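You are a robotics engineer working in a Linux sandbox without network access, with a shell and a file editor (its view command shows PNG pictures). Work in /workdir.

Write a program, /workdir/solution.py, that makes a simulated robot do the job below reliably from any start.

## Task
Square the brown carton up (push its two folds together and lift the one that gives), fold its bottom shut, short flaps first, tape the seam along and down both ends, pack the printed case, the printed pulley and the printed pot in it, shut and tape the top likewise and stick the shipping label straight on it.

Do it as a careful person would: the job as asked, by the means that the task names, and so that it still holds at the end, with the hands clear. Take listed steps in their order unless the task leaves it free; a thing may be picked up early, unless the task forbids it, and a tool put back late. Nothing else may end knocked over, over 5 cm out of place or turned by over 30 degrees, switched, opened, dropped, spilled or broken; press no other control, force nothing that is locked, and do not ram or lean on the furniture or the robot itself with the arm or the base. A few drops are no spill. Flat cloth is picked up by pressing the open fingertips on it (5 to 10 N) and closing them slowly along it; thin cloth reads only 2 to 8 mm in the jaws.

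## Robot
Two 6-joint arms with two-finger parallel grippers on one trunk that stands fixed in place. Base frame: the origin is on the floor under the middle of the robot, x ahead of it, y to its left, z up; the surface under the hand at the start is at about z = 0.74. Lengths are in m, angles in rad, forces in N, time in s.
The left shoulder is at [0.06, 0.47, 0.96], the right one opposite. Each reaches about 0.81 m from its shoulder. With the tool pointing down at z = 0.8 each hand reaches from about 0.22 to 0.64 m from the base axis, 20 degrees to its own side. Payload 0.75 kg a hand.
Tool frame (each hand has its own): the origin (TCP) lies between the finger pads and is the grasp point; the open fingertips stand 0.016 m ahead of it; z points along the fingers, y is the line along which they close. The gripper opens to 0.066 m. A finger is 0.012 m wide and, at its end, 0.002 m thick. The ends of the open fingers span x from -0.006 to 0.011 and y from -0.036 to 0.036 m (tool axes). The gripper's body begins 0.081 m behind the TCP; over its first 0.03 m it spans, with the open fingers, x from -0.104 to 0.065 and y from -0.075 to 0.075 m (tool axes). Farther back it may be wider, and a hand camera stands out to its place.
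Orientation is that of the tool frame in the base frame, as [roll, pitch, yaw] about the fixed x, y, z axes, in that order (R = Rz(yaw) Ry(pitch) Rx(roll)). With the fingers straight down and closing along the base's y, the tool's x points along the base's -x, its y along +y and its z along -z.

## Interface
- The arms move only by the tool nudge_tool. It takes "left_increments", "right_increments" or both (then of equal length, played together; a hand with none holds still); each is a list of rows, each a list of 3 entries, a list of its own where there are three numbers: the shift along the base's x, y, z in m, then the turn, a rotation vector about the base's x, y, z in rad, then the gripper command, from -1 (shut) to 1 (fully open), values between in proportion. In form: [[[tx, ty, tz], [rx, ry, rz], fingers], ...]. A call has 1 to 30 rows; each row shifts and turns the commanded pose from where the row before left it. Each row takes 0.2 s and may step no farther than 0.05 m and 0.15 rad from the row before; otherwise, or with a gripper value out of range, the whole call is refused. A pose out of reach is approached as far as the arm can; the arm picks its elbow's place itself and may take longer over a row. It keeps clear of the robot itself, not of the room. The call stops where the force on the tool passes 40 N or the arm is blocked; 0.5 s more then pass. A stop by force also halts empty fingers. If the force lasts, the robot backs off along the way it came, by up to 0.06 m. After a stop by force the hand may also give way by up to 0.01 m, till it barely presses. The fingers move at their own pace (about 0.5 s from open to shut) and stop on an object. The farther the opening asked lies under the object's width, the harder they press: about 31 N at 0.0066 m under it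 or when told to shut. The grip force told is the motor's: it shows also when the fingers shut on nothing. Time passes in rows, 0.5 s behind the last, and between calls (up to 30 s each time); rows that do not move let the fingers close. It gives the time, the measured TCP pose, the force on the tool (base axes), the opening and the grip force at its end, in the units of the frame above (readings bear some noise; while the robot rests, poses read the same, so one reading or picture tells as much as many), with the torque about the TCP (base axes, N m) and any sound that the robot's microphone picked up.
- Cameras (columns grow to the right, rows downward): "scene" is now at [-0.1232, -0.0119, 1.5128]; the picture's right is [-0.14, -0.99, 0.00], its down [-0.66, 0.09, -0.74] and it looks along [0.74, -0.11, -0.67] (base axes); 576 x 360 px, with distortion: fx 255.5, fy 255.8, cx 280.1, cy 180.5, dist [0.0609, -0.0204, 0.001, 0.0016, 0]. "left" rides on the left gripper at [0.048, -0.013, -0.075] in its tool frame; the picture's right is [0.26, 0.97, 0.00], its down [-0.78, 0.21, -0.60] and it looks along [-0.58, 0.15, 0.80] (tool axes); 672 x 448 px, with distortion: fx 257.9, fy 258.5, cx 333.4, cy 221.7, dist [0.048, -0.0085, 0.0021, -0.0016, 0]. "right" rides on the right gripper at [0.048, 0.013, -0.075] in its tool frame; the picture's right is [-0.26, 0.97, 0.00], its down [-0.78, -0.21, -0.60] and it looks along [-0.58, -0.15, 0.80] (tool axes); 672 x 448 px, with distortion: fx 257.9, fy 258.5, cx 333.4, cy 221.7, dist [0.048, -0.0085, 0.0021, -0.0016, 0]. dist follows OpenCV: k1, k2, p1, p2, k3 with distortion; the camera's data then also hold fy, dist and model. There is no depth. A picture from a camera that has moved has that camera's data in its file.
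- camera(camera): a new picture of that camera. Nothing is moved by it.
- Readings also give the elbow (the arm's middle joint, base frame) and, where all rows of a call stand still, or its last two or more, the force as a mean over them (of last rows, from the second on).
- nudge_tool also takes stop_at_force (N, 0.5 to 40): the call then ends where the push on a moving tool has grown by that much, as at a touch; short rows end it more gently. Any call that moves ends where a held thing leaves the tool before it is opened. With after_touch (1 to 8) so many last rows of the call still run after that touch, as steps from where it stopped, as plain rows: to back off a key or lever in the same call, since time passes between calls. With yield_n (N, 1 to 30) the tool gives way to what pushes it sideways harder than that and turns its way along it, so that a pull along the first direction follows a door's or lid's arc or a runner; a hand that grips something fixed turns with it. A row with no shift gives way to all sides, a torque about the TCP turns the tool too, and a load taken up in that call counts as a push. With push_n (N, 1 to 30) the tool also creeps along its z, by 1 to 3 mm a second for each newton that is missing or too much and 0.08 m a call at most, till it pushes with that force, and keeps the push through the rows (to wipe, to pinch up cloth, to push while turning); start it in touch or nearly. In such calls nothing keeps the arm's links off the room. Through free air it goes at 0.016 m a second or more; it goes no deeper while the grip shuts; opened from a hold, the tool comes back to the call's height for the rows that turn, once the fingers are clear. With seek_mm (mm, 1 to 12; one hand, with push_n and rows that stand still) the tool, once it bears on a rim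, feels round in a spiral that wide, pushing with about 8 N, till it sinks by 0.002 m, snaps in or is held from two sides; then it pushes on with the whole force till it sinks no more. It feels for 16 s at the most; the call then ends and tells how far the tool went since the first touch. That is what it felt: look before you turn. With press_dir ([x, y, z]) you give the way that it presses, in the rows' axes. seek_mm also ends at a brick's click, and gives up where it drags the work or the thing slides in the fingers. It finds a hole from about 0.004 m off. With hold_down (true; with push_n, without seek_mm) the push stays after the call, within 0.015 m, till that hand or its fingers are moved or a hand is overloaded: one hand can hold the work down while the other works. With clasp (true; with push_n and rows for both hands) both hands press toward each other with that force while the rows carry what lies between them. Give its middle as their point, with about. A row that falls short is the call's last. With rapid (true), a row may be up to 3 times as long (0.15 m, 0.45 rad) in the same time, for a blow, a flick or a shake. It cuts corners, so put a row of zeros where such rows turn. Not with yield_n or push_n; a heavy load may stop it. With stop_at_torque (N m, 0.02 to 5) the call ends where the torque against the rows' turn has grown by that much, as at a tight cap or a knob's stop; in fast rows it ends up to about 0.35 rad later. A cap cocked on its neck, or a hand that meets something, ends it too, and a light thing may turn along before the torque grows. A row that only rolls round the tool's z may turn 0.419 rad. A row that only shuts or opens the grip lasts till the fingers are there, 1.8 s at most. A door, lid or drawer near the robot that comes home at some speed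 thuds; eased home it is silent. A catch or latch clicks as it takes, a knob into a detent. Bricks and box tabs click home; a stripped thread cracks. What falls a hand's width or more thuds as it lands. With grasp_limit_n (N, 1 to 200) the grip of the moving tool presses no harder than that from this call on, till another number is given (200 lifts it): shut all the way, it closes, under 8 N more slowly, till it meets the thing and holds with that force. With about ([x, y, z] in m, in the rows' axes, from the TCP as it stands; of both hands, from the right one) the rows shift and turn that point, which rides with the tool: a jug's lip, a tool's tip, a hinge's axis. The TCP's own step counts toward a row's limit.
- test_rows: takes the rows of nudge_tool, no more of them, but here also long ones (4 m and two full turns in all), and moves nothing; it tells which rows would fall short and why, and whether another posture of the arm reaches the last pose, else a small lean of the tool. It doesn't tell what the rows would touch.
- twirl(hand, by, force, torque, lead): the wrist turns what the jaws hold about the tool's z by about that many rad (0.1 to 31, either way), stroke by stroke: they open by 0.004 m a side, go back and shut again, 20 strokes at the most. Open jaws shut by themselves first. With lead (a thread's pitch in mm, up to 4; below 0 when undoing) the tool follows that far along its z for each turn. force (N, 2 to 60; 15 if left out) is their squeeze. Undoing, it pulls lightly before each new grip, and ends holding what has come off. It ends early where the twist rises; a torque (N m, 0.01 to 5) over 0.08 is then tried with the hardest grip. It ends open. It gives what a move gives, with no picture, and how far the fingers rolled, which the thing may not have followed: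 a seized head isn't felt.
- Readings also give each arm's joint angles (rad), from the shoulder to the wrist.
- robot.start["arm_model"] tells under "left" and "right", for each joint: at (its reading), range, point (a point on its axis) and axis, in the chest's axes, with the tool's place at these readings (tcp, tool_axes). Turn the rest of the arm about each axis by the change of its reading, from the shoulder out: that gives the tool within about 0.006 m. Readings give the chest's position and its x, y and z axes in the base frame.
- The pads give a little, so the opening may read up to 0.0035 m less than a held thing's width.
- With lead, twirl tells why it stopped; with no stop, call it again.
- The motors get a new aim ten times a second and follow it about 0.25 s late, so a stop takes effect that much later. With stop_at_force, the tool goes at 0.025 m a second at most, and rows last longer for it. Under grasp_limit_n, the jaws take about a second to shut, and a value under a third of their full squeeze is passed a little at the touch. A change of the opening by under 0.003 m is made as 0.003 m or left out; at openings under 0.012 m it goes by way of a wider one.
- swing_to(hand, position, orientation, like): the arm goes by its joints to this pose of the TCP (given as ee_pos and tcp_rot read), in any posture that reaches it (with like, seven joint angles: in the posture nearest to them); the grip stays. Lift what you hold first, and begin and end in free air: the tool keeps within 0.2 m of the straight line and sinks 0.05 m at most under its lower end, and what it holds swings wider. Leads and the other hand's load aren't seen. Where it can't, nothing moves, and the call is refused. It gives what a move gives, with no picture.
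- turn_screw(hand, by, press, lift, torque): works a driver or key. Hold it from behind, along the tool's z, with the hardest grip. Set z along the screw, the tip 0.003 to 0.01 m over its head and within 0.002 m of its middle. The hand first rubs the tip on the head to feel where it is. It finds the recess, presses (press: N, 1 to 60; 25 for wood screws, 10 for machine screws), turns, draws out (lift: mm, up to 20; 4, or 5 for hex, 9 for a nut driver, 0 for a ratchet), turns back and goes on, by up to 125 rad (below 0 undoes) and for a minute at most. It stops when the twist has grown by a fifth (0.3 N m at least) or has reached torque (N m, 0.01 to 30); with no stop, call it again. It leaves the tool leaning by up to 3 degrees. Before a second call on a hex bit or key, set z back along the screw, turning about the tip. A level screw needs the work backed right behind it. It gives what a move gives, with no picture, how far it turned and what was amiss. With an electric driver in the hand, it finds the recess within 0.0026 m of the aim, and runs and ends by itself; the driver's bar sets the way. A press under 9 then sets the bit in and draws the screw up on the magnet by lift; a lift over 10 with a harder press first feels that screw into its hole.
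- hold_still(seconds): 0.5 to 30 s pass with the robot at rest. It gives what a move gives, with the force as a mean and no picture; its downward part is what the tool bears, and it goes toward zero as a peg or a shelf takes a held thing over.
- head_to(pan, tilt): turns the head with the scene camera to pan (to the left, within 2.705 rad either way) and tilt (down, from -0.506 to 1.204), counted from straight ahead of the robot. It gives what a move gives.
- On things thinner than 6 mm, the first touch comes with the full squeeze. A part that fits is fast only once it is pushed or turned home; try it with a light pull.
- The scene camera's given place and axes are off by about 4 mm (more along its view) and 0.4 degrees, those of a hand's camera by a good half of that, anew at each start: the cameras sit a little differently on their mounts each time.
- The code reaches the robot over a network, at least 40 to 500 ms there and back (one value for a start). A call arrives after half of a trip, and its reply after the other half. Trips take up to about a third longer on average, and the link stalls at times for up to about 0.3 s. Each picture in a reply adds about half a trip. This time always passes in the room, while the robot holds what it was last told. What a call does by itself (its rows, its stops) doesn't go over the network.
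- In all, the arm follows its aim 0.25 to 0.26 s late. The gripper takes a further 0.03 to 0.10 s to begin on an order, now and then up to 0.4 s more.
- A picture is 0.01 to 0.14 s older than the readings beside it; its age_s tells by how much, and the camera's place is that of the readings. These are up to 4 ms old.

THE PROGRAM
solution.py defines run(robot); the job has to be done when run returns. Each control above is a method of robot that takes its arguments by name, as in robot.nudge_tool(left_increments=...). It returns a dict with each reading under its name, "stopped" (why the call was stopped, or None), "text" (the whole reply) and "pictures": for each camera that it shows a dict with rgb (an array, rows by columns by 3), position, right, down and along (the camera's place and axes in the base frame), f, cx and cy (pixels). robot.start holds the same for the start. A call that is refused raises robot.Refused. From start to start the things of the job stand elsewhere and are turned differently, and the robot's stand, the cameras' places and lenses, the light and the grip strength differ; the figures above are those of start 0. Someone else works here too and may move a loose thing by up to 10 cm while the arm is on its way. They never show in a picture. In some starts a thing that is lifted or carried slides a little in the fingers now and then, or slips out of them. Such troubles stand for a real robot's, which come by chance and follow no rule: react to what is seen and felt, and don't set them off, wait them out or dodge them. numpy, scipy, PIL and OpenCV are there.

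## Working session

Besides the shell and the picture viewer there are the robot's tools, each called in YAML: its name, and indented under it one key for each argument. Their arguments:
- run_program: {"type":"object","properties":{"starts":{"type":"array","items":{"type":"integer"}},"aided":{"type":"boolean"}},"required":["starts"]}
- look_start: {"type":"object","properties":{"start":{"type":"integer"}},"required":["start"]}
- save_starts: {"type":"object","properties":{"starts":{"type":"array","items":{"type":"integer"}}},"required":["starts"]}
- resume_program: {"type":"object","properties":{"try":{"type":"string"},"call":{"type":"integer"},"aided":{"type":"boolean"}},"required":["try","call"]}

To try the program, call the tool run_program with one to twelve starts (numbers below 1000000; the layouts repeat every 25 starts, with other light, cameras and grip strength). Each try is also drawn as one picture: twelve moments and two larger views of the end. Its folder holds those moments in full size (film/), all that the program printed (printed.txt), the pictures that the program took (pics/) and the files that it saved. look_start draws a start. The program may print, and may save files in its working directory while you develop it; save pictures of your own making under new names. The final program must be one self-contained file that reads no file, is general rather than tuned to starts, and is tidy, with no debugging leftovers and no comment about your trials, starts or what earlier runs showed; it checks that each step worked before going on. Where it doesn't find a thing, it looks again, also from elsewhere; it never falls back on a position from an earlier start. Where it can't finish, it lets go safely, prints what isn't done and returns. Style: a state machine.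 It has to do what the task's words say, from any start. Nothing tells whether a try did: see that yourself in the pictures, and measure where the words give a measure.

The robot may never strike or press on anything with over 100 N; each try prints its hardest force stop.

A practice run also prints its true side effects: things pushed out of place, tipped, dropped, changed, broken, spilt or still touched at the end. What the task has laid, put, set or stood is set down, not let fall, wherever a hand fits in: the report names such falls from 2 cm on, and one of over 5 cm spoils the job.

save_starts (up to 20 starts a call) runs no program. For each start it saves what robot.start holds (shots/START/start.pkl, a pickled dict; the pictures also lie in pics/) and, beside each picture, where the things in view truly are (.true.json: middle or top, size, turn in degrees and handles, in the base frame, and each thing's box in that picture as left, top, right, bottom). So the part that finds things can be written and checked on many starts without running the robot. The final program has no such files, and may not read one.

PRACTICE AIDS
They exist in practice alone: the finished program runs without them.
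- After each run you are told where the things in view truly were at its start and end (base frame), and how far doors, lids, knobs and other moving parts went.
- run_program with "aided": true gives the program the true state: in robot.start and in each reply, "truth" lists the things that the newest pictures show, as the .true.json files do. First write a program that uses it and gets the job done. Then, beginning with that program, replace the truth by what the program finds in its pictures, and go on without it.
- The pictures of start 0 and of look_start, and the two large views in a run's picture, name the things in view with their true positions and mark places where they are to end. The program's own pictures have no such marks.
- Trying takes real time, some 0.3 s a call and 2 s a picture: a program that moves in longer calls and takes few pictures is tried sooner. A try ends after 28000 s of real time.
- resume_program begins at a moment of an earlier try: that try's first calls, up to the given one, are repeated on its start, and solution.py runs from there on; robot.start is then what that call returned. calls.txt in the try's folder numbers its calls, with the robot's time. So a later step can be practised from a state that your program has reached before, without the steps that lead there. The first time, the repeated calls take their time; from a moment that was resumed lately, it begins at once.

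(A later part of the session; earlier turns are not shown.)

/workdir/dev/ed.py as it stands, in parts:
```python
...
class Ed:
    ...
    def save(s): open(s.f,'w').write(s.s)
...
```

run_program:
  starts: [250,251,252,253,254,255,256,257,258,259,260,261]
  aided: false

```text
start 250: the program ran to its end; ended at 953 s after 576 calls; force stops 0; side effects: none; picture: runs/154_start250/film.png
truly, at the start (base frame, m): brown carton middle [0.429, -0.052, 0.742], turned -85.0 degrees; printed case middle [0.451, 0.306, 0.763], turned -117.0 degrees; brown carton inside top [0.385, -0.055, 0.818], turned -85.0 degrees; printed pulley middle [0.53, 0.253, 0.764], turned -123.0 degrees; printed pot middle [0.609, 0.201, 0.769], turned -123.0 degrees; shipping label middle [0.61, -0.303, 0.815], turned -103.0 degrees; parts board middle [0.53, 0.253, 0.744], turned -123.0 degrees; brown carton left bottom flap middle [0.342, -0.023, 0.748], turned to 0.0 degrees (shut 90.0, open 0.0); brown carton front bottom flap middle [0.341, -0.059, 0.742], turned to 0.0 degrees (shut 90.0, open 0.0); brown carton back bottom flap middle [0.353, -0.208, 0.751], turned to 0.0 degrees (shut 90.0, open 0.0); brown carton left wall middle [0.426, -0.017, 0.748], turned to 2.0 degrees (shut 90.0, open 0.0); brown carton left top flap middle [0.511, -0.01, 0.748], turned to 0.0 degrees (shut 90.0, open 0.0); brown carton back wall middle [0.441, -0.201, 0.751], turned to 178.0 degrees (shut 90.0, open 0.0); brown carton front top flap middle [0.518, -0.044, 0.742], turned to 0.0 degrees (shut 90.0, open 0.0); brown carton back top flap middle [0.53, -0.194, 0.751], turned to 0.0 degrees (shut 90.0, open 0.0)
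truly, at the end (base frame, m): brown carton middle [0.279, 0.002, 0.792], turned 159.0 degrees; printed case middle [0.303, 0.108, 0.758], turned 72.0 degrees; printed pot middle [0.345, 0.011, 0.772], turned 84.0 degrees; shipping label middle [0.61, -0.303, 0.815], turned -103.0 degrees; brown carton back top flap middle [0.328, 0.148, 0.881], turned to -1.2 degrees (shut 90.0, open 0.0); red tape gun middle [0.488, -0.502, 0.769], turned 3.0 degrees
truly, parts that move: brown carton left bottom flap turns from 90 (shut) to 0 (open) degrees: 0 at the start, 0 to 172 on the way, 89.8 at the end; brown carton front bottom flap turns from 90 (shut) to 0 (open) degrees: 0 at the start, -2.6 to 90.4 on the way, 90.1 at the end; brown carton back bottom flap turns from 90 (shut) to 0 (open) degrees: 0 at the start, -6.9 to 90.4 on the way, 90.1 at the end; brown carton left wall turns from 90 (shut) to 0 (open) degrees: 2 at the start, 2 to 135 on the way, 87.6 at the end; brown carton left top flap turns from 90 (shut) to 0 (open) degrees: 0 at the start, -0.2 to 0 on the way, -0.2 at the end; brown carton back wall turns from 90 (shut) to 0 (open) degrees: 178 at the start, 45 to 178 on the way, 92.4 at the end; brown carton front top flap turns from 90 (shut) to 0 (open) degrees: 0 at the start, -1.4 to 4 on the way, -0.6 at the end; brown carton back top flap turns from 90 (shut) to 0 (open) degrees: 0 at the start, -1.2 to 3.9 on the way, -1.2 at the end
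check_part: the pot is nowhere to be seen
place_open: the flap is not in the fingers
place_open: the flap is not in the fingers
place_open: the flap is not in the fingers
place_open: the flap is not in the fingers
place_open: the flap is not in the fingers
place_open: the flap is not in the fingers
place_open: the flap is not in the fingers
place_open: the flap is not in the fingers
place_open: the flap is not in the fingers
place_open: the flap is not in the fingers
place_open: the flap is not in the fingers
place_open: the flap is not in the fingers
place_open: the flap is not in the fingers
place_open: the flap is not in the fingers
Not done: pack the pot, shut and tape the top, stick the label on.

start 251: the program ran to its end; ended at 834 s after 542 calls; force stops 0; side effects: none; picture: runs/154_start251/film.png
truly, at the start (base frame, m): brown carton middle [0.452, -0.015, 0.742], turned -88.0 degrees; printed case middle [0.542, 0.395, 0.763], turned -153.0 degrees; brown carton inside top [0.407, -0.016, 0.818], turned -88.0 degrees; printed pulley middle [0.576, 0.306, 0.764], turned -159.0 degrees; printed pot middle [0.609, 0.218, 0.769], turned -159.0 degrees; shipping label middle [0.654, -0.294, 0.815], turned -97.0 degrees; brown carton back bottom flap middle [0.368, -0.168, 0.751], turned to 0.0 degrees (shut 90.0, open 0.0); parts board middle [0.576, 0.306, 0.744], turned -159.0 degrees; brown carton front bottom flap middle [0.363, -0.018, 0.742], turned to 0.0 degrees (shut 90.0, open 0.0); brown carton left bottom flap middle [0.366, 0.017, 0.748], turned to 0.0 degrees (shut 90.0, open 0.0); brown carton left wall middle [0.451, 0.02, 0.748], turned to 2.0 degrees (shut 90.0, open 0.0); brown carton back wall middle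 [0.457, -0.165, 0.751], turned to 178.0 degrees (shut 90.0, open 0.0); brown carton left top flap middle [0.535, 0.023, 0.748], turned to 0.0 degrees (shut 90.0, open 0.0); brown carton front top flap middle [0.541, -0.012, 0.742], turned to 0.0 degrees (shut 90.0, open 0.0); brown carton back top flap middle [0.546, -0.162, 0.751], turned to 0.0 degrees (shut 90.0, open 0.0)
truly, at the end (base frame, m): brown carton middle [0.302, 0.005, 0.792], turned 160.0 degrees; printed case middle [0.324, 0.109, 0.758], turned -107.0 degrees; brown carton inside top [0.328, 0.078, 0.748], turned 160.0 degrees; printed pot middle [0.327, 0.039, 0.795], turned 86.0 degrees; shipping label middle [0.654, -0.294, 0.815], turned -97.0 degrees; brown carton back top flap middle [0.348, 0.153, 0.881], turned to -0.9 degrees (shut 90.0, open 0.0); red tape gun middle [0.487, -0.47, 0.769], turned 6.0 degrees
truly, parts that move: brown carton back bottom flap turns from 90 (shut) to 0 (open) degrees: 0 at the start, -7.5 to 90.4 on the way, 90.1 at the end; brown carton front bottom flap turns from 90 (shut) to 0 (open) degrees: 0 at the start, -1.7 to 90.4 on the way, 90.2 at the end; brown carton left bottom flap turns from 90 (shut) to 0 (open) degrees: 0 at the start, 0 to 172 on the way, 89.9 at the end; brown carton left wall turns from 90 (shut) to 0 (open) degrees: 2 at the start, 2 to 135 on the way, 87.5 at the end; brown carton back wall turns from 90 (shut) to 0 (open) degrees: 178 at the start, 45 to 178 on the way, 92.5 at the end; brown carton left top flap turns from 90 (shut) to 0 (open) degrees: 0 at the start, 0 to 0 on the way, -0 at the end; brown carton front top flap turns from 90 (shut) to 0 (open) degrees: 0 at the start, -1.6 to 3.4 on the way, -1.4 at the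 end; brown carton back top flap turns from 90 (shut) to 0 (open) degrees: 0 at the start, -0.9 to 4.3 on the way, -0.9 at the end
place_open: the flap is not in the fingers
place_open: the flap is not in the fingers
place_open: the flap is not in the fingers
place_open: the flap is not in the fingers
place_open: the flap is not in the fingers
place_open: the flap is not in the fingers
place_open: the flap is not in the fingers
place_open: the flap is not in the fingers
place_open: the flap is not in the fingers
place_open: the flap is not in the fingers
place_open: the flap is not in the fingers
place_open: the flap is not in the fingers
place_open: the flap is not in the fingers
place_open: the flap is not in the fingers
Not done: shut and tape the top, stick the label on.

start 252: the program ran to its end; ended at 920 s after 534 calls; force stops 0; side effects: none; picture: runs/154_start252/film.png
truly, at the start (base frame, m): printed case middle [0.533, 0.338, 0.763], turned -109.0 degrees; brown carton inside top [0.448, 0.034, 0.818], turned -107.0 degrees; printed pulley middle [0.618, 0.297, 0.764], turned -115.0 degrees; printed pot middle [0.704, 0.256, 0.769], turned -116.0 degrees; shipping label middle [0.664, -0.221, 0.815], turned -66.0 degrees; brown carton back bottom flap middle [0.361, -0.096, 0.751], turned to 0.0 degrees (shut 90.0, open 0.0); brown carton back wall middle [0.446, -0.122, 0.751], turned to 178.0 degrees (shut 90.0, open 0.0); brown carton front bottom flap middle [0.405, 0.047, 0.742], turned to 0.0 degrees (shut 90.0, open 0.0); brown carton back top flap middle [0.53, -0.149, 0.751], turned to 0.0 degrees (shut 90.0, open 0.0); brown carton left bottom flap middle [0.42, 0.08, 0.748], turned to 0.0 degrees (shut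 90.0, open 0.0); brown carton left wall middle [0.501, 0.054, 0.748], turned to 2.0 degrees (shut 90.0, open 0.0); brown carton front top flap middle [0.575, -0.006, 0.742], turned to 0.0 degrees (shut 90.0, open 0.0); brown carton left top flap middle [0.582, 0.029, 0.748], turned to 0.0 degrees (shut 90.0, open 0.0); red tape gun middle [0.465, -0.415, 0.769], turned 0.0 degrees; label feeder middle [0.687, -0.21, 0.777], turned -66.0 degrees
truly, at the end (base frame, m): brown carton middle [0.39, -0.153, 0.792], turned 154.0 degrees; shipping label middle [0.398, -0.103, 0.845], turned -117.0 degrees; red tape gun middle [0.471, -0.42, 0.769], turned -5.0 degrees
truly, parts that move: brown carton back bottom flap turns from 90 (shut) to 0 (open) degrees: 0 at the start, -7.3 to 90.5 on the way, 90.1 at the end; brown carton back wall turns from 90 (shut) to 0 (open) degrees: 178 at the start, 45 to 178 on the way, 92.1 at the end; brown carton front bottom flap turns from 90 (shut) to 0 (open) degrees: 0 at the start, -2.4 to 90.7 on the way, 90 at the end; brown carton back top flap turns from 90 (shut) to 0 (open) degrees: 0 at the start, 0 to 90.5 on the way, 90.2 at the end; brown carton left bottom flap turns from 90 (shut) to 0 (open) degrees: 0 at the start, 0 to 172 on the way, 90 at the end; brown carton left wall turns from 90 (shut) to 0 (open) degrees: 2 at the start, 2 to 135 on the way, 87.9 at the end; brown carton front top flap turns from 90 (shut) to 0 (open) degrees: 0 at the start, -1.3 to 90.4 on the way, 90.2 at the end; brown carton left top flap turns from 90 (shut) to 0 (open) degrees: 0 at the start, -0.1 to 172 on the way, 94.1 at the end
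Not done: the label does not lie straight on the lid.

start 253: the program ran to its end; ended at 917 s after 516 calls; force stops 0; side effects: none; picture: runs/154_start253/film.png
truly, at the start (base frame, m): brown carton middle [0.469, 0.002, 0.742], turned -108.0 degrees; printed case middle [0.505, 0.244, 0.763], turned 46.0 degrees; brown carton inside top [0.426, 0.015, 0.818], turned -108.0 degrees; printed pulley middle [0.444, 0.317, 0.764], turned 40.0 degrees; printed pot middle [0.383, 0.389, 0.769], turned 40.0 degrees; shipping label middle [0.625, -0.279, 0.815], turned -83.0 degrees; parts board middle [0.444, 0.317, 0.744], turned 40.0 degrees; brown carton back bottom flap middle [0.338, -0.114, 0.751], turned to 0.0 degrees (shut 90.0, open 0.0); brown carton front bottom flap middle [0.384, 0.029, 0.742], turned to 0.0 degrees (shut 90.0, open 0.0); brown carton left bottom flap middle [0.398, 0.061, 0.748], turned to 0.0 degrees (shut 90.0, open 0.0); brown carton back wall middle [0.423, -0.141, 0.751], turned to 178.0 degrees (shut 90.0, open 0.0); brown carton left wall middle [0.479, 0.035, 0.748], turned to 2.0 degrees (shut 90.0, open 0.0); brown carton back top flap middle [0.507, -0.168, 0.751], turned to 0.0 degrees (shut 90.0, open 0.0); brown carton left top flap middle [0.56, 0.009, 0.748], turned to 0.0 degrees (shut 90.0, open 0.0); brown carton front top flap middle [0.553, -0.026, 0.742], turned to 0.0 degrees (shut 90.0, open 0.0)
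truly, at the end (base frame, m): brown carton middle [0.396, -0.166, 0.792], turned 151.0 degrees; shipping label middle [0.404, -0.115, 0.845], turned -117.0 degrees; red tape gun middle [0.446, -0.474, 0.769], turned 9.0 degrees
truly, parts that move: brown carton back bottom flap turns from 90 (shut) to 0 (open) degrees: 0 at the start, -7.2 to 90.4 on the way, 90.1 at the end; brown carton front bottom flap turns from 90 (shut) to 0 (open) degrees: 0 at the start, -1.5 to 90.4 on the way, 90 at the end; brown carton left bottom flap turns from 90 (shut) to 0 (open) degrees: 0 at the start, 0 to 172 on the way, 89.7 at the end; brown carton back wall turns from 90 (shut) to 0 (open) degrees: 178 at the start, 45 to 178 on the way, 92.5 at the end; brown carton left wall turns from 90 (shut) to 0 (open) degrees: 2 at the start, 2 to 135 on the way, 87.5 at the end; brown carton back top flap turns from 90 (shut) to 0 (open) degrees: 0 at the start, 0 to 90.4 on the way, 90.2 at the end; brown carton left top flap turns from 90 (shut) to 0 (open) degrees: 0 at the start, 0 to 172 on the way, 93.2 at the end; brown carton front top flap turns from 90 (shut) to 0 (open) degrees: 0 at the start, -1 to 90.4 on the way, 90.2 at the end

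start 254: the program ran to its end; ended at 963 s after 581 calls; force stops 0; side effects: none; picture: runs/154_start254/film.png
truly, at the start (base frame, m): brown carton middle [0.431, -0.067, 0.742], turned -106.0 degrees; printed case middle [0.461, 0.16, 0.763], turned -84.0 degrees; brown carton inside top [0.388, -0.055, 0.818], turned -106.0 degrees; printed pulley middle [0.556, 0.16, 0.764], turned -90.0 degrees; printed pot middle [0.651, 0.16, 0.769], turned -90.0 degrees; shipping label middle [0.61, -0.289, 0.815], turned -94.0 degrees; brown carton back bottom flap middle [0.305, -0.187, 0.751], turned to 0.0 degrees (shut 90.0, open 0.0); brown carton back wall middle [0.39, -0.211, 0.751], turned to 178.0 degrees (shut 90.0, open 0.0); brown carton front bottom flap middle [0.345, -0.043, 0.742], turned to 0.0 degrees (shut 90.0, open 0.0); brown carton left bottom flap middle [0.358, -0.01, 0.748], turned to 0.0 degrees (shut 90.0, open 0.0); brown carton back top flap middle [0.476, -0.235, 0.751], turned to 0.0 degrees (shut 90.0, open 0.0); brown carton left wall middle [0.44, -0.033, 0.748], turned to 2.0 degrees (shut 90.0, open 0.0); brown carton front top flap middle [0.516, -0.091, 0.742], turned to 0.0 degrees (shut 90.0, open 0.0); brown carton left top flap middle [0.522, -0.056, 0.748], turned to 0.0 degrees (shut 90.0, open 0.0); parts board middle [0.556, 0.16, 0.744], turned -90.0 degrees; label feeder middle [0.636, -0.291, 0.777], turned -94.0 degrees
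truly, at the end (base frame, m): brown carton middle [0.384, -0.127, 0.792], turned 150.0 degrees; shipping label middle [0.397, -0.079, 0.845], turned -120.0 degrees; red tape gun middle [0.459, -0.471, 0.769], turned 6.0 degrees
truly, parts that move: brown carton back bottom flap turns from 90 (shut) to 0 (open) degrees: 0 at the start, -8.3 to 90.4 on the way, 90.1 at the end; brown carton back wall turns from 90 (shut) to 0 (open) degrees: 178 at the start, 45 to 178 on the way, 92.4 at the end; brown carton front bottom flap turns from 90 (shut) to 0 (open) degrees: 0 at the start, -1.8 to 90.4 on the way, 90.1 at the end; brown carton left bottom flap turns from 90 (shut) to 0 (open) degrees: 0 at the start, -1.4 to 172 on the way, 89.8 at the end; brown carton back top flap turns from 90 (shut) to 0 (open) degrees: 0 at the start, -1.9 to 90.5 on the way, 90.3 at the end; brown carton left wall turns from 90 (shut) to 0 (open) degrees: 2 at the start, 2 to 135 on the way, 87.6 at the end; brown carton front top flap turns from 90 (shut) to 0 (open) degrees: 0 at the start, -0.8 to 90.4 on the way, 90.4 at the end; brown carton left top flap turns from 90 (shut) to 0 (open) degrees: 0 at the start, 0 to 172 on the way, 94.6 at the end

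start 255: the program ran to its end; ended at 1044 s after 549 calls; force stops 1, the hardest at 43 N; side effects: none; picture: runs/154_start255/film.png
truly, at the start (base frame, m): brown carton middle [0.377, 0.071, 0.742], turned -113.0 degrees; printed case middle [0.564, 0.456, 0.763], turned 137.0 degrees; brown carton inside top [0.335, 0.088, 0.818], turned -113.0 degrees; printed pulley middle [0.493, 0.394, 0.764], turned 131.0 degrees; printed pot middle [0.422, 0.331, 0.769], turned 131.0 degrees; shipping label middle [0.565, -0.132, 0.815], turned -97.0 degrees; brown carton back wall middle [0.318, -0.067, 0.751], turned to 178.0 degrees (shut 90.0, open 0.0); parts board middle [0.493, 0.394, 0.744], turned 131.0 degrees; brown carton back top flap middle [0.4, -0.102, 0.751], turned to 0.0 degrees (shut 90.0, open 0.0); brown carton back bottom flap middle [0.237, -0.033, 0.751], turned to 0.0 degrees (shut 90.0, open 0.0); brown carton left wall middle [0.39, 0.103, 0.748], turned to 2.0 degrees (shut 90.0, open 0.0); brown carton front top flap middle [0.458, 0.036, 0.742], turned to 0.0 degrees (shut 90.0, open 0.0); brown carton left top flap middle [0.469, 0.07, 0.748], turned to 0.0 degrees (shut 90.0, open 0.0); brown carton front bottom flap middle [0.295, 0.105, 0.742], turned to 0.0 degrees (shut 90.0, open 0.0); brown carton left bottom flap middle [0.312, 0.136, 0.748], turned to 0.0 degrees (shut 90.0, open 0.0); label feeder middle [0.591, -0.136, 0.777], turned -97.0 degrees
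truly, at the end (base frame, m): brown carton middle [0.286, 0.027, 0.792], turned 172.0 degrees; printed case middle [0.291, 0.138, 0.758], turned -97.0 degrees; brown carton inside top [0.297, 0.103, 0.748], turned 172.0 degrees; printed pulley middle [0.304, 0.063, 0.761], turned 11.0 degrees; printed pot middle [0.31, 0.061, 0.796], turned 18.0 degrees; shipping label middle [0.565, -0.132, 0.815], turned -97.0 degrees; brown carton back top flap middle [0.302, 0.181, 0.881], turned to -1.1 degrees (shut 90.0, open 0.0); red tape gun middle [0.456, -0.323, 0.769], turned 27.0 degrees
truly, parts that move: brown carton back wall turns from 90 (shut) to 0 (open) degrees: 178 at the start, 45 to 178 on the way, 92.2 at the end; brown carton back top flap turns from 90 (shut) to 0 (open) degrees: 0 at the start, -1.2 to 4.5 on the way, -1.1 at the end; brown carton back bottom flap turns from 90 (shut) to 0 (open) degrees: 0 at the start, -5.3 to 90.7 on the way, 89.9 at the end; brown carton left wall turns from 90 (shut) to 0 (open) degrees: 2 at the start, 2 to 135 on the way, 87.8 at the end; brown carton front top flap turns from 90 (shut) to 0 (open) degrees: 0 at the start, -4.4 to 4.1 on the way, -0.9 at the end; brown carton left top flap turns from 90 (shut) to 0 (open) degrees: 0 at the start, -3.4 to 0 on the way, -1.2 at the end; brown carton front bottom flap turns from 90 (shut) to 0 (open) degrees: 0 at the start, -1.9 to 90.8 on the way, 90.1 at the end; brown carton left bottom flap turns from 90 (shut) to 0 (open) degrees: 0 at the start, 0 to 172 on the way, 89.8 at the end
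put_part: an arm was stopped: stopped in row 15 (left hand): the force on the tool passed its limit at 43 N (the readings are from after the stop); the commanded pose is now the measured one
place_open: the flap is not in the fingers
place_open: the flap is not in the fingers
place_open: the flap is not in the fingers
place_open: the flap is not in the fingers
place_open: the flap is not in the fingers
place_open: the flap is not in the fingers
place_open: the flap is not in the fingers
place_open: the flap is not in the fingers
place_open: the flap is not in the fingers
place_open: the flap is not in the fingers
place_open: the flap is not in the fingers
place_open: the flap is not in the fingers
place_open: the flap is not in the fingers
place_open: the flap is not in the fingers
Not done: shut and tape the top, stick the label on.

start 256: the program ran to its end; ended at 846 s after 526 calls; force stops 0; side effects: none; picture: runs/154_start256/film.png
truly, at the start (base frame, m): brown carton middle [0.372, -0.017, 0.742], turned 6.0 degrees; printed case middle [0.364, 0.386, 0.763], turned -105.0 degrees; brown carton inside top [0.377, -0.062, 0.818], turned 6.0 degrees; printed pulley middle [0.452, 0.352, 0.764], turned -111.0 degrees; printed pot middle [0.541, 0.318, 0.769], turned -111.0 degrees; shipping label middle [0.616, -0.232, 0.815], turned -81.0 degrees; brown carton left bottom flap middle [0.346, -0.105, 0.748], turned to 0.0 degrees (shut 90.0, open 0.0); brown carton left wall middle [0.337, -0.021, 0.748], turned to 2.0 degrees (shut 90.0, open 0.0); brown carton front bottom flap middle [0.381, -0.106, 0.742], turned to 0.0 degrees (shut 90.0, open 0.0); brown carton left top flap middle [0.329, 0.064, 0.748], turned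 to 0.0 degrees (shut 90.0, open 0.0); parts board middle [0.452, 0.352, 0.744], turned -111.0 degrees; brown carton front top flap middle [0.364, 0.071, 0.742], turned to 0.0 degrees (shut 90.0, open 0.0); brown carton back top flap middle [0.513, 0.086, 0.751], turned to 0.0 degrees (shut 90.0, open 0.0); brown carton back bottom flap middle [0.53, -0.091, 0.751], turned to 0.0 degrees (shut 90.0, open 0.0); brown carton back wall middle [0.521, -0.003, 0.751], turned to 178.0 degrees (shut 90.0, open 0.0); label feeder middle [0.642, -0.228, 0.777], turned -81.0 degrees
truly, at the end (base frame, m): brown carton middle [0.39, -0.159, 0.792], turned 153.0 degrees; shipping label middle [0.394, -0.106, 0.845], turned -118.0 degrees; red tape gun middle [0.478, -0.474, 0.769], turned 15.0 degrees; parts board middle [0.452, 0.352, 0.744], turned -111.0 degrees
truly, parts that move: brown carton left bottom flap turns from 90 (shut) to 0 (open) degrees: 0 at the start, -0.1 to 172 on the way, 89.7 at the end; brown carton left wall turns from 90 (shut) to 0 (open) degrees: 2 at the start, 2 to 135 on the way, 87.5 at the end; brown carton front bottom flap turns from 90 (shut) to 0 (open) degrees: 0 at the start, -3.1 to 90.4 on the way, 90 at the end; brown carton left top flap turns from 90 (shut) to 0 (open) degrees: 0 at the start, 0 to 172 on the way, 93.3 at the end; brown carton front top flap turns from 90 (shut) to 0 (open) degrees: 0 at the start, -0.4 to 90.4 on the way, 90.1 at the end; brown carton back top flap turns from 90 (shut) to 0 (open) degrees: 0 at the start, -1.2 to 90.4 on the way, 90.2 at the end; brown carton back bottom flap turns from 90 (shut) to 0 (open) degrees: 0 at the start, -6.1 to 90.4 on the way, 90.1 at the end; brown carton back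 wall turns from 90 (shut) to 0 (open) degrees: 178 at the start, 45 to 178 on the way, 92.5 at the end

start 257: the program ran to its end; ended at 920 s after 542 calls; force stops 0; side effects: none; picture: runs/154_start257/film.png
truly, at the start (base frame, m): brown carton middle [0.463, -0.086, 0.742], turned -96.0 degrees; printed case middle [0.617, 0.389, 0.763], turned 178.0 degrees; brown carton inside top [0.419, -0.081, 0.818], turned -96.0 degrees; printed pulley middle [0.604, 0.295, 0.764], turned 172.0 degrees; printed pot middle [0.591, 0.201, 0.769], turned 172.0 degrees; shipping label middle [0.611, -0.298, 0.815], turned -94.0 degrees; brown carton front bottom flap middle [0.375, -0.076, 0.742], turned to 0.0 degrees (shut 90.0, open 0.0); brown carton left bottom flap middle [0.383, -0.042, 0.748], turned to 0.0 degrees (shut 90.0, open 0.0); brown carton back bottom flap middle [0.358, -0.225, 0.751], turned to 0.0 degrees (shut 90.0, open 0.0); brown carton left wall middle [0.467, -0.051, 0.748], turned to 2.0 degrees (shut 90.0, open 0.0); brown carton back wall middle [0.446, -0.235, 0.751], turned to 178.0 degrees (shut 90.0, open 0.0); brown carton left top flap middle [0.552, -0.061, 0.748], turned to 0.0 degrees (shut 90.0, open 0.0); brown carton front top flap middle [0.552, -0.096, 0.742], turned to 0.0 degrees (shut 90.0, open 0.0); brown carton back top flap middle [0.535, -0.245, 0.751], turned to 0.0 degrees (shut 90.0, open 0.0); label feeder middle [0.636, -0.299, 0.777], turned -94.0 degrees; parts board middle [0.604, 0.295, 0.744], turned 172.0 degrees
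truly, at the end (base frame, m): brown carton middle [0.281, 0.032, 0.792], turned 162.0 degrees; printed case middle [0.3, 0.142, 0.758], turned -106.0 degrees; brown carton inside top [0.305, 0.105, 0.748], turned 162.0 degrees; printed pulley middle [0.292, 0.068, 0.759], turned 77.0 degrees; printed pot middle [0.333, 0.057, 0.775], turned 85.0 degrees; shipping label middle [0.611, -0.298, 0.815], turned -94.0 degrees; red tape gun middle [0.349, -0.565, 0.789], turned 56.0 degrees; brown carton back top flap middle [0.324, 0.18, 0.881], turned to -1.1 degrees (shut 90.0, open 0.0)
truly, parts that move: brown carton front bottom flap turns from 90 (shut) to 0 (open) degrees: 0 at the start, -2.7 to 90.6 on the way, 90.3 at the end; brown carton left bottom flap turns from 90 (shut) to 0 (open) degrees: 0 at the start, 0 to 172 on the way, 90 at the end; brown carton back bottom flap turns from 90 (shut) to 0 (open) degrees: 0 at the start, -7.5 to 90.5 on the way, 90.2 at the end; brown carton left wall turns from 90 (shut) to 0 (open) degrees: 2 at the start, 2 to 135 on the way, 87.7 at the end; brown carton back wall turns from 90 (shut) to 0 (open) degrees: 178 at the start, 45 to 178 on the way, 92.3 at the end; brown carton left top flap turns from 90 (shut) to 0 (open) degrees: 0 at the start, -0.1 to 0 on the way, -0.1 at the end; brown carton front top flap turns from 90 (shut) to 0 (open) degrees: 0 at the start, -2.1 to 4.4 on the way, -1.2 at the end; brown carton back top flap turns from 90 (shut) to 0 (open) degrees: 0 at the start, -1.1 to 4.6 on the way, -1.1 at the end
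put_gun: an arm was stopped: stopped in row 19 (right hand): the held thing left the tool; the commanded pose is now the measured one
place_open: the flap is not in the fingers
place_open: the flap is not in the fingers
place_open: the flap is not in the fingers
place_open: the flap is not in the fingers
place_open: the flap is not in the fingers
place_open: the flap is not in the fingers
place_open: the flap is not in the fingers
place_open: the flap is not in the fingers
place_open: the flap is not in the fingers
place_open: the flap is not in the fingers
place_open: the flap is not in the fingers
place_open: the flap is not in the fingers
place_open: the flap is not in the fingers
place_open: the flap is not in the fingers
Not done: shut and tape the top, stick the label on.

start 258: the program ran to its end; ended at 1349 s after 912 calls; force stops 0; side effects: none; picture: runs/154_start258/film.png
truly, at the start (base frame, m): brown carton middle [0.448, -0.03, 0.742], turned -89.0 degrees; printed case middle [0.431, 0.183, 0.763], turned -50.0 degrees; brown carton inside top [0.403, -0.03, 0.818], turned -89.0 degrees; printed pulley middle [0.51, 0.235, 0.764], turned -56.0 degrees; printed pot middle [0.589, 0.288, 0.769], turned -56.0 degrees; shipping label middle [0.626, -0.307, 0.815], turned -112.0 degrees; parts board middle [0.51, 0.235, 0.744], turned -56.0 degrees; brown carton left bottom flap middle [0.363, 0.005, 0.748], turned to 0.0 degrees (shut 90.0, open 0.0); brown carton left wall middle [0.447, 0.006, 0.748], turned to 2.0 degrees (shut 90.0, open 0.0); brown carton front bottom flap middle [0.359, -0.031, 0.742], turned to 0.0 degrees (shut 90.0, open 0.0); brown carton left top flap middle [0.532, 0.007, 0.748], turned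 to 0.0 degrees (shut 90.0, open 0.0); brown carton back bottom flap middle [0.361, -0.181, 0.751], turned to 0.0 degrees (shut 90.0, open 0.0); brown carton front top flap middle [0.537, -0.028, 0.742], turned to 0.0 degrees (shut 90.0, open 0.0); brown carton back wall middle [0.45, -0.179, 0.751], turned to 178.0 degrees (shut 90.0, open 0.0); brown carton back top flap middle [0.538, -0.178, 0.751], turned to 0.0 degrees (shut 90.0, open 0.0)
truly, at the end (base frame, m): brown carton middle [0.391, -0.129, 0.792], turned 151.0 degrees; shipping label middle [0.404, -0.084, 0.845], turned -122.0 degrees; red tape gun middle [0.472, -0.505, 0.769], turned 6.0 degrees
truly, parts that move: brown carton left bottom flap turns from 90 (shut) to 0 (open) degrees: 0 at the start, 0 to 172 on the way, 89.8 at the end; brown carton left wall turns from 90 (shut) to 0 (open) degrees: 2 at the start, 2 to 135 on the way, 87.8 at the end; brown carton front bottom flap turns from 90 (shut) to 0 (open) degrees: 0 at the start, -1.7 to 90.4 on the way, 90.1 at the end; brown carton left top flap turns from 90 (shut) to 0 (open) degrees: 0 at the start, 0 to 172 on the way, 95.4 at the end; brown carton back bottom flap turns from 90 (shut) to 0 (open) degrees: 0 at the start, -6.9 to 90.4 on the way, 90.1 at the end; brown carton front top flap turns from 90 (shut) to 0 (open) degrees: 0 at the start, -1.3 to 90.5 on the way, 90.3 at the end; brown carton back wall turns from 90 (shut) to 0 (open) degrees: 178 at the start, 45 to 178 on the way, 92.2 at the end; brown carton back top flap turns from 90 (shut) to 0 (open) degrees: 0 at the start, -0.3 to 90.5 on the way, 90.3 at the end
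open_up: the carton does not give

start 259: the program ran to its end; ended at 836 s after 502 calls; force stops 1, the hardest at 40 N; side effects: none; picture: runs/154_start259/film.png
truly, at the start (base frame, m): brown carton middle [0.394, -0.103, 0.742], turned -89.0 degrees; printed case middle [0.413, 0.246, 0.763], turned -13.0 degrees; brown carton inside top [0.35, -0.104, 0.818], turned -89.0 degrees; printed pulley middle [0.444, 0.335, 0.764], turned -19.0 degrees; printed pot middle [0.474, 0.425, 0.769], turned -19.0 degrees; shipping label middle [0.663, -0.28, 0.815], turned -104.0 degrees; brown carton left bottom flap middle [0.309, -0.069, 0.748], turned to 0.0 degrees (shut 90.0, open 0.0); brown carton front bottom flap middle [0.305, -0.104, 0.742], turned to 0.0 degrees (shut 90.0, open 0.0); brown carton left wall middle [0.394, -0.068, 0.748], turned to 2.0 degrees (shut 90.0, open 0.0); brown carton back bottom flap middle [0.307, -0.254, 0.751], turned to 0.0 degrees (shut 90.0, open 0.0); brown carton back wall middle [0.396, -0.253, 0.751], turned to 178.0 degrees (shut 90.0, open 0.0); brown carton left top flap middle [0.479, -0.067, 0.748], turned to 0.0 degrees (shut 90.0, open 0.0); parts board middle [0.444, 0.335, 0.744], turned -19.0 degrees; brown carton front top flap middle [0.483, -0.102, 0.742], turned to 0.0 degrees (shut 90.0, open 0.0); brown carton back top flap middle [0.485, -0.252, 0.751], turned to 0.0 degrees (shut 90.0, open 0.0); red tape gun middle [0.492, -0.461, 0.769], turned -2.0 degrees
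truly, at the end (base frame, m): brown carton middle [0.409, -0.151, 0.792], turned 150.0 degrees; shipping label middle [0.412, -0.096, 0.845], turned -121.0 degrees; red tape gun middle [0.492, -0.452, 0.769], turned 9.0 degrees; parts board middle [0.444, 0.335, 0.744], turned -19.0 degrees
truly, parts that move: brown carton left bottom flap turns from 90 (shut) to 0 (open) degrees: 0 at the start, 0 to 172 on the way, 89.9 at the end; brown carton front bottom flap turns from 90 (shut) to 0 (open) degrees: 0 at the start, -2.7 to 90.6 on the way, 90.2 at the end; brown carton left wall turns from 90 (shut) to 0 (open) degrees: 2 at the start, 2 to 135 on the way, 87.4 at the end; brown carton back bottom flap turns from 90 (shut) to 0 (open) degrees: 0 at the start, -7.8 to 90.5 on the way, 90.1 at the end; brown carton back wall turns from 90 (shut) to 0 (open) degrees: 178 at the start, 45 to 178 on the way, 92.6 at the end; brown carton left top flap turns from 90 (shut) to 0 (open) degrees: 0 at the start, 0 to 172 on the way, 95.2 at the end; brown carton front top flap turns from 90 (shut) to 0 (open) degrees: 0 at the start, -0.2 to 90.5 on the way, 90.4 at the end; brown carton back top flap turns from 90 (shut) to 0 (open) degrees: 0 at the start, -0.8 to 90.4 on the way, 90.3 at the end

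start 260: the program ran to its end; ended at 850 s after 546 calls; force stops 0; side effects: none; picture: runs/154_start260/film.png
truly, at the start (base frame, m): brown carton middle [0.49, -0.045, 0.742], turned -98.0 degrees; printed case middle [0.5, 0.238, 0.763], turned 17.0 degrees; brown carton inside top [0.446, -0.039, 0.818], turned -98.0 degrees; printed pulley middle [0.482, 0.331, 0.764], turned 11.0 degrees; printed pot middle [0.463, 0.424, 0.769], turned 11.0 degrees; shipping label middle [0.656, -0.228, 0.815], turned -115.0 degrees; brown carton front bottom flap middle [0.402, -0.032, 0.742], turned to 0.0 degrees (shut 90.0, open 0.0); brown carton left bottom flap middle [0.411, 0.002, 0.748], turned to 0.0 degrees (shut 90.0, open 0.0); brown carton back bottom flap middle [0.381, -0.181, 0.751], turned to 0.0 degrees (shut 90.0, open 0.0); parts board middle [0.482, 0.331, 0.744], turned 11.0 degrees; brown carton left wall middle [0.495, -0.01, 0.748], turned to 2.0 degrees (shut 90.0, open 0.0); brown carton back wall middle [0.469, -0.193, 0.751], turned to 178.0 degrees (shut 90.0, open 0.0); brown carton left top flap middle [0.579, -0.022, 0.748], turned to 0.0 degrees (shut 90.0, open 0.0); brown carton front top flap middle [0.578, -0.057, 0.742], turned to 0.0 degrees (shut 90.0, open 0.0); brown carton back top flap middle [0.557, -0.206, 0.751], turned to 0.0 degrees (shut 90.0, open 0.0); label feeder middle [0.68, -0.239, 0.777], turned -115.0 degrees
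truly, at the end (base frame, m): brown carton middle [0.398, -0.056, 0.792], turned 150.0 degrees; shipping label middle [0.401, -0.006, 0.845], turned -122.0 degrees; red tape gun middle [0.477, -0.426, 0.769], turned 12.0 degrees
truly, parts that move: brown carton front bottom flap turns from 90 (shut) to 0 (open) degrees: 0 at the start, -3.2 to 90.5 on the way, 90.1 at the end; brown carton left bottom flap turns from 90 (shut) to 0 (open) degrees: 0 at the start, 0 to 172 on the way, 89.9 at the end; brown carton back bottom flap turns from 90 (shut) to 0 (open) degrees: 0 at the start, -8.4 to 90.5 on the way, 90.1 at the end; brown carton left wall turns from 90 (shut) to 0 (open) degrees: 2 at the start, 2 to 135 on the way, 87.6 at the end; brown carton back wall turns from 90 (shut) to 0 (open) degrees: 178 at the start, 45 to 178 on the way, 92.4 at the end; brown carton left top flap turns from 90 (shut) to 0 (open) degrees: 0 at the start, 0 to 172 on the way, 92.8 at the end; brown carton front top flap turns from 90 (shut) to 0 (open) degrees: 0 at the start, -1.2 to 90.4 on the way, 90.4 at the end; brown carton back top flap turns from 90 (shut) to 0 (open) degrees: 0 at the start, 0 to 90.4 on the way, 90.3 at the end

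start 261: the program ran to its end; ended at 654 s after 456 calls; force stops 0; side effects: none; picture: runs/154_start261/film.png
truly, at the start (base frame, m): brown carton middle [0.369, -0.047, 0.742], turned -83.0 degrees; printed case middle [0.399, 0.246, 0.763], turned -71.0 degrees; brown carton inside top [0.325, -0.052, 0.818], turned -83.0 degrees; printed pulley middle [0.491, 0.268, 0.764], turned -77.0 degrees; printed pot middle [0.583, 0.29, 0.769], turned -77.0 degrees; shipping label middle [0.557, -0.312, 0.815], turned -107.0 degrees; parts board middle [0.491, 0.268, 0.744], turned -77.0 degrees; brown carton left bottom flap middle [0.281, -0.023, 0.748], turned to 0.0 degrees (shut 90.0, open 0.0); brown carton front bottom flap middle [0.281, -0.058, 0.742], turned to 0.0 degrees (shut 90.0, open 0.0); brown carton left wall middle [0.365, -0.012, 0.748], turned to 2.0 degrees (shut 90.0, open 0.0); brown carton left top flap middle [0.449, -0.001, 0.748], turned to 0.0 degrees (shut 90.0, open 0.0); brown carton back bottom flap middle [0.301, -0.207, 0.751], turned to 0.0 degrees (shut 90.0, open 0.0); brown carton back wall middle [0.389, -0.195, 0.751], turned to 178.0 degrees (shut 90.0, open 0.0); brown carton front top flap middle [0.458, -0.035, 0.742], turned to 0.0 degrees (shut 90.0, open 0.0); brown carton back top flap middle [0.477, -0.184, 0.751], turned to 0.0 degrees (shut 90.0, open 0.0)
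truly, at the end (base frame, m): brown carton middle [0.348, -0.041, 0.792], turned 155.0 degrees; printed case middle [0.399, 0.246, 0.763], turned -71.0 degrees; brown carton inside top [0.38, 0.028, 0.748], turned 155.0 degrees; printed pulley middle [0.491, 0.268, 0.764], turned -77.0 degrees; printed pot middle [0.583, 0.29, 0.769], turned -77.0 degrees; shipping label middle [0.557, -0.312, 0.815], turned -107.0 degrees; red tape gun middle [0.444, -0.513, 0.769], turned 3.0 degrees
truly, parts that move: brown carton left bottom flap turns from 90 (shut) to 0 (open) degrees: 0 at the start, 0 to 172 on the way, 90.9 at the end; brown carton front bottom flap turns from 90 (shut) to 0 (open) degrees: 0 at the start, -2 to 90.5 on the way, 90.3 at the end; brown carton left wall turns from 90 (shut) to 0 (open) degrees: 2 at the start, 2 to 135 on the way, 87.4 at the end; brown carton left top flap turns from 90 (shut) to 0 (open) degrees: 0 at the start, 0 to 0 on the way, -0 at the end; brown carton back bottom flap turns from 90 (shut) to 0 (open) degrees: 0 at the start, -5.9 to 90.4 on the way, 90.3 at the end; brown carton back wall turns from 90 (shut) to 0 (open) degrees: 178 at the start, 45 to 178 on the way, 92.6 at the end; brown carton front top flap turns from 90 (shut) to 0 (open) degrees: 0 at the start, -0.1 to 4.1 on the way, 0.5 at the end; brown carton back top flap turns from 90 (shut) to 0 (open) degrees: 0 at the start, 0 to 3.7 on the way, 1.2 at the end
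Not done: pack the case, pack the pulley, pack the pot, shut and tape the top, stick the label on.
```

View /workdir/runs/154_start251/film.png

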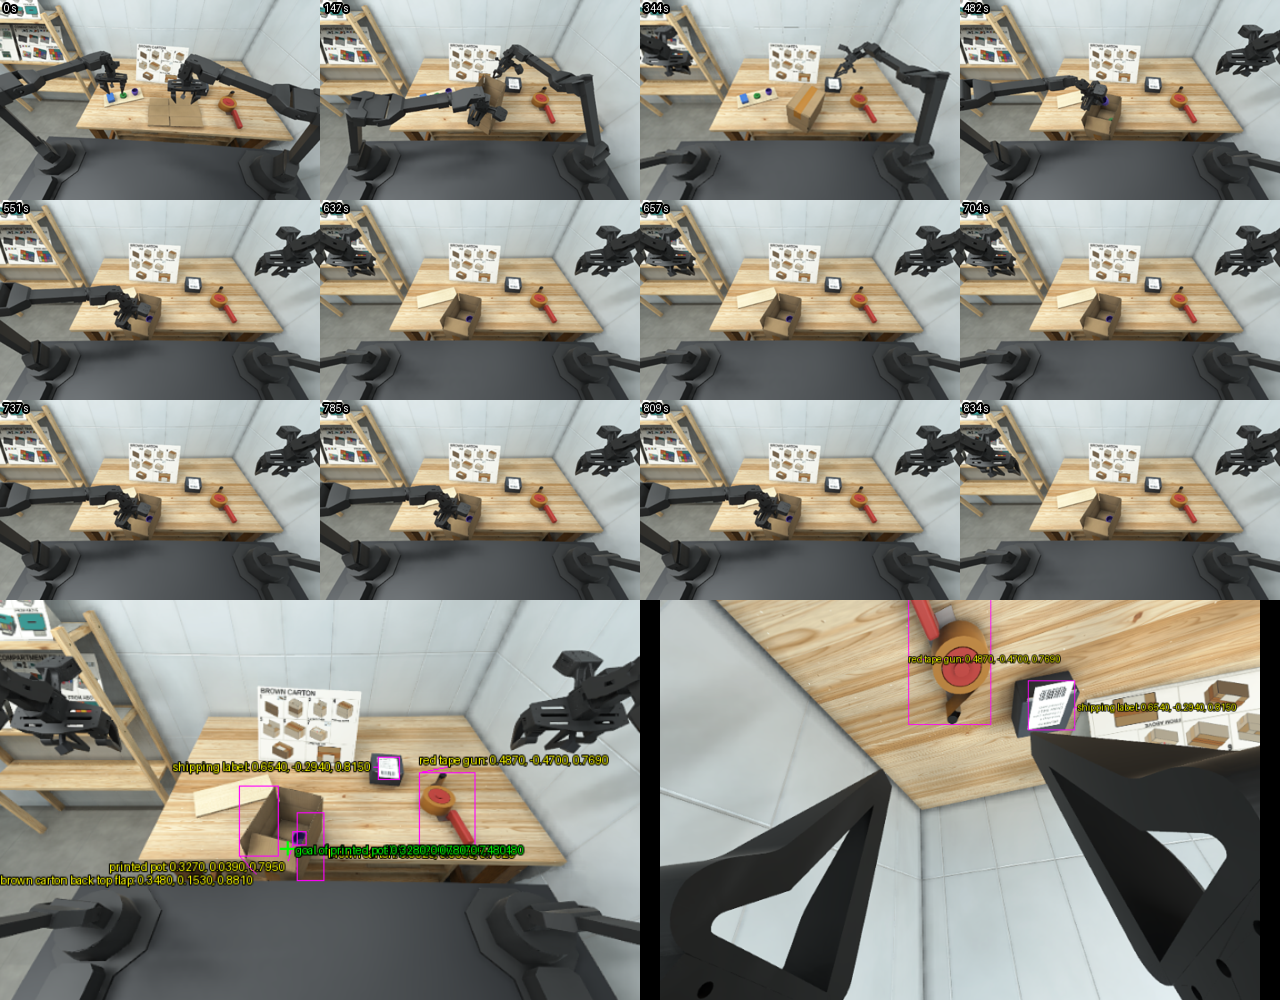

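```bash
cd /workdir; for s in 250 251 261 252; do echo == $s; ls runs/154_start$s/pics | tail -n +17 | sed 's/.png//;s/.jpg//' | grep -v json | tr '\n' ' ' | cut -c1-1500; echo; done; cat dev/verify.py | head -30
```

```text
== 250
014_right 017_left 018_right 020_left 021_right 024_left 025_right 027_left 028_right 031_left 032_right 034_scene 040_scene 046_scene 052_scene 090_scene 097_scene 112_scene 119_scene 128_scene 132_scene 146_left 147_scene 149_right 153_right 170_left 172_left 200_left 203_left 207_left 211_left 215_left 218_left 262_right 265_scene 266_scene 269_scene 285_scene 286_scene 292_left 295_left 300_scene 303_scene 308_left 310_scene 311_scene 315_left 318_left 323_scene 325_scene 331_left 333_scene 334_scene 338_left 341_left 346_scene 351_scene 356_left 358_left 360_left 362_left 364_left 367_left 369_left 371_left 373_left 381_scene 382_scene 387_scene 397_scene 398_scene 403_scene 413_scene 414_scene 419_scene 429_scene 430_scene 435_scene 445_scene 446_scene 451_scene 461_scene 462_scene 465_scene 475_scene 476_scene 481_scene 491_scene 492_scene 497_scene 507_scene 508_scene 512_scene 522_scene 523_scene 528_scene 538_scene 539_scene 544_scene 554_scene 555_scene 559_scene 569_scene 570_scene 574_scene 584_scene 585_scene 590_scene 600_scene 601_scene 

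== 251
014_right 017_left 018_right 020_left 021_right 024_left 025_right 027_left 028_right 031_left 032_right 034_scene 040_scene 070_scene 077_scene 093_scene 100_scene 110_scene 115_scene 130_left 131_scene 133_right 136_right 153_left 155_left 183_left 186_left 190_left 195_left 199_left 201_left 256_right 258_scene 259_scene 262_scene 278_scene 279_scene 282_left 284_left 289_scene 292_scene 298_left 300_scene 301_scene 306_left 309_left 314_scene 316_scene 321_left 323_scene 324_scene 330_left 333_left 338_scene 342_scene 348_left 350_scene 353_scene 363_scene 364_scene 367_scene 377_scene 378_scene 381_scene 391_scene 392_scene 395_scene 405_scene 406_scene 409_scene 419_scene 420_scene 425_scene 435_scene 436_scene 441_scene 451_scene 452_scene 458_scene 468_scene 469_scene 472_scene 482_scene 483_scene 489_scene 499_scene 500_scene 505_scene 515_scene 516_scene 522_scene 532_scene 533_scene 538_scene 548_scene 549_scene 555_scene 565_scene 566_scene 

== 261
014_right 017_left 018_right 020_left 021_right 024_left 025_right 027_left 028_right 031_left 032_right 034_scene 041_scene 047_scene 054_scene 083_scene 090_scene 106_scene 111_scene 120_scene 125_scene 140_left 141_scene 143_right 147_right 164_left 166_left 192_left 195_left 199_left 203_left 207_left 209_left 262_right 264_scene 265_scene 270_scene 284_left 285_scene 287_right 289_right 305_left 307_left 331_left 334_left 338_left 342_left 347_left 349_left 399_right 401_scene 402_scene 406_scene 421_scene 422_scene 425_left 429_left 433_left 437_left 441_left 445_left 450_left 454_left 458_left 462_left 466_left 470_left 474_left 479_left 483_left 487_left 

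== 252
014_right 018_left 019_right 021_left 022_right 025_left 026_right 028_left 029_right 033_left 034_right 036_scene 042_scene 073_scene 079_scene 096_scene 103_scene 114_scene 117_scene 132_left 133_scene 135_right 141_right 158_left 160_left 186_left 189_left 193_left 197_left 202_left 204_left 251_right 253_scene 254_scene 259_scene 275_scene 276_scene 282_left 284_left 289_scene 292_scene 298_left 300_scene 301_scene 305_left 307_left 312_scene 315_scene 320_left 322_scene 323_scene 328_left 331_left 336_scene 340_scene 345_left 347_scene 351_scene 359_scene 365_scene 374_scene 379_scene 392_left 393_scene 395_right 400_right 416_left 418_left 440_left 443_left 448_left 452_left 456_left 458_left 502_right 504_scene 505_scene 506_scene 508_right 514_scene 518_scene 525_scene 528_scene 533_scene 536_scene 550_scene 573_scene 

import sys,os,json,glob
import numpy as np
from PIL import Image,ImageDraw
out,*runs=sys.argv[1:]
W,H=214,214
sheet=Image.new('RGB',(6*W,len(runs)*H))
for r,run in enumerate(runs):
    pics=sorted(((int(os.path.basename(p).split('_')[0]),os.path.basename(p).split('_')[1][:-4],p) for p in glob.glob(run+'/pics/*.png')))
    ck=[i for i in range(len(pics)-2) if pics[i][1]=='right' and pics[i+1][1]==pics[i+2][1]=='scene' and pics[i+2][0]-pics[i+1][0]==1 and pics[i][0]>100 and pics[i+1][0]-pics[i][0]<6]
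    def d(p):
        j=json.load(open(p[:-4]+'.json')); return j
    parts=[i for i in range(len(pics)-2) if pics[i][1]=='left' and pics[i][0]>100 and d(pics[i][2])['along'][2]<-0.8 and 1.03>d(pics[i][2])['position'][2]>0.98 and pics[i+2][1]=='scene' and pics[i+1][1]=='scene' and pics[i+1][0]-pics[i][0]<5]
    lastp=parts[-1]
    b=[i for i in ck if i<lastp][-1]; t=ck[-1]
    print(run,'checks',[pics[i][0] for i in ck],'parts',[pics[i][0] for i in parts])
    def mid(p,s):
        im=Image.open(p); w,h=im.size
        return im.crop((w//2-s,max(0,h//2-s-95),w//2+s,max(0,h//2-s-95)+2*s)).resize((W,H),Image.LANCZOS)
    def sc(p,ref):
        X=np.array([0.41,0.0,0.8])
        k=d(p); v=X-np.array(k['position']); z=v@k['along']; x=k['cx']+k['f']*(v@k['right'])/z; y=k['cy']+k['f']*(v@k['down'])/z
        s=52
        return Image.open(p).crop((int(x-s),int(y-s),int(x+s),int(y+s))).resize((W,H),Image.LANCZOS)
    tiles=[mid(pics[b][2],110),sc(pics[b+2][2],pics[b][2]),mid(pics[lastp][2],150),mid(pics[t][2],110),sc(pics[t+2][2],pics[t][2]),sc(pics[-1][2],pics[t][2])]
    for c,x in enumerate(tiles): sheet.paste(x,(c*W,r*H))
    ImageDraw.Draw(sheet).text((3,r*H+3),run.split('start')[1],fill='yellow')
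sheet.save(out)
```

```bash
cd /workdir; cat > /tmp/sheet.py <<'E'
import sys
from PIL import Image,ImageDraw
out=sys.argv[1]; items=sys.argv[2:]; W=256; n=5
sheet=Image.new('RGB',(n*W,((len(items)+n-1)//n)*W))
for i,it in enumerate(items):
    r,p=it.split(':'); im=Image.open(f'/workdir/runs/{r}/pics/{p}.png')
    im=im.crop((180,150,340,310)) if 'scene' in p else im.crop((136,0,536,400))
    sheet.paste(im.resize((W,W),Image.LANCZOS),((i%n)*W,(i//n)*W)); ImageDraw.Draw(sheet).text(((i%n)*W+3,(i//n)*W+3),r[-3:]+' '+p,fill='yellow')
sheet.save(out)
E
a=154_start251; b=154_start261; c=154_start252
python3 /tmp/sheet.py /tmp/s.png $a:279_scene $a:300_scene $a:321_left $a:323_scene $a:350_scene $b:421_scene $b:422_scene $b:425_left $b:429_left $b:487_left $c:528_scene $c:536_scene $c:550_scene $c:573_scene $b:265_scene
```

```text
(no output)
```

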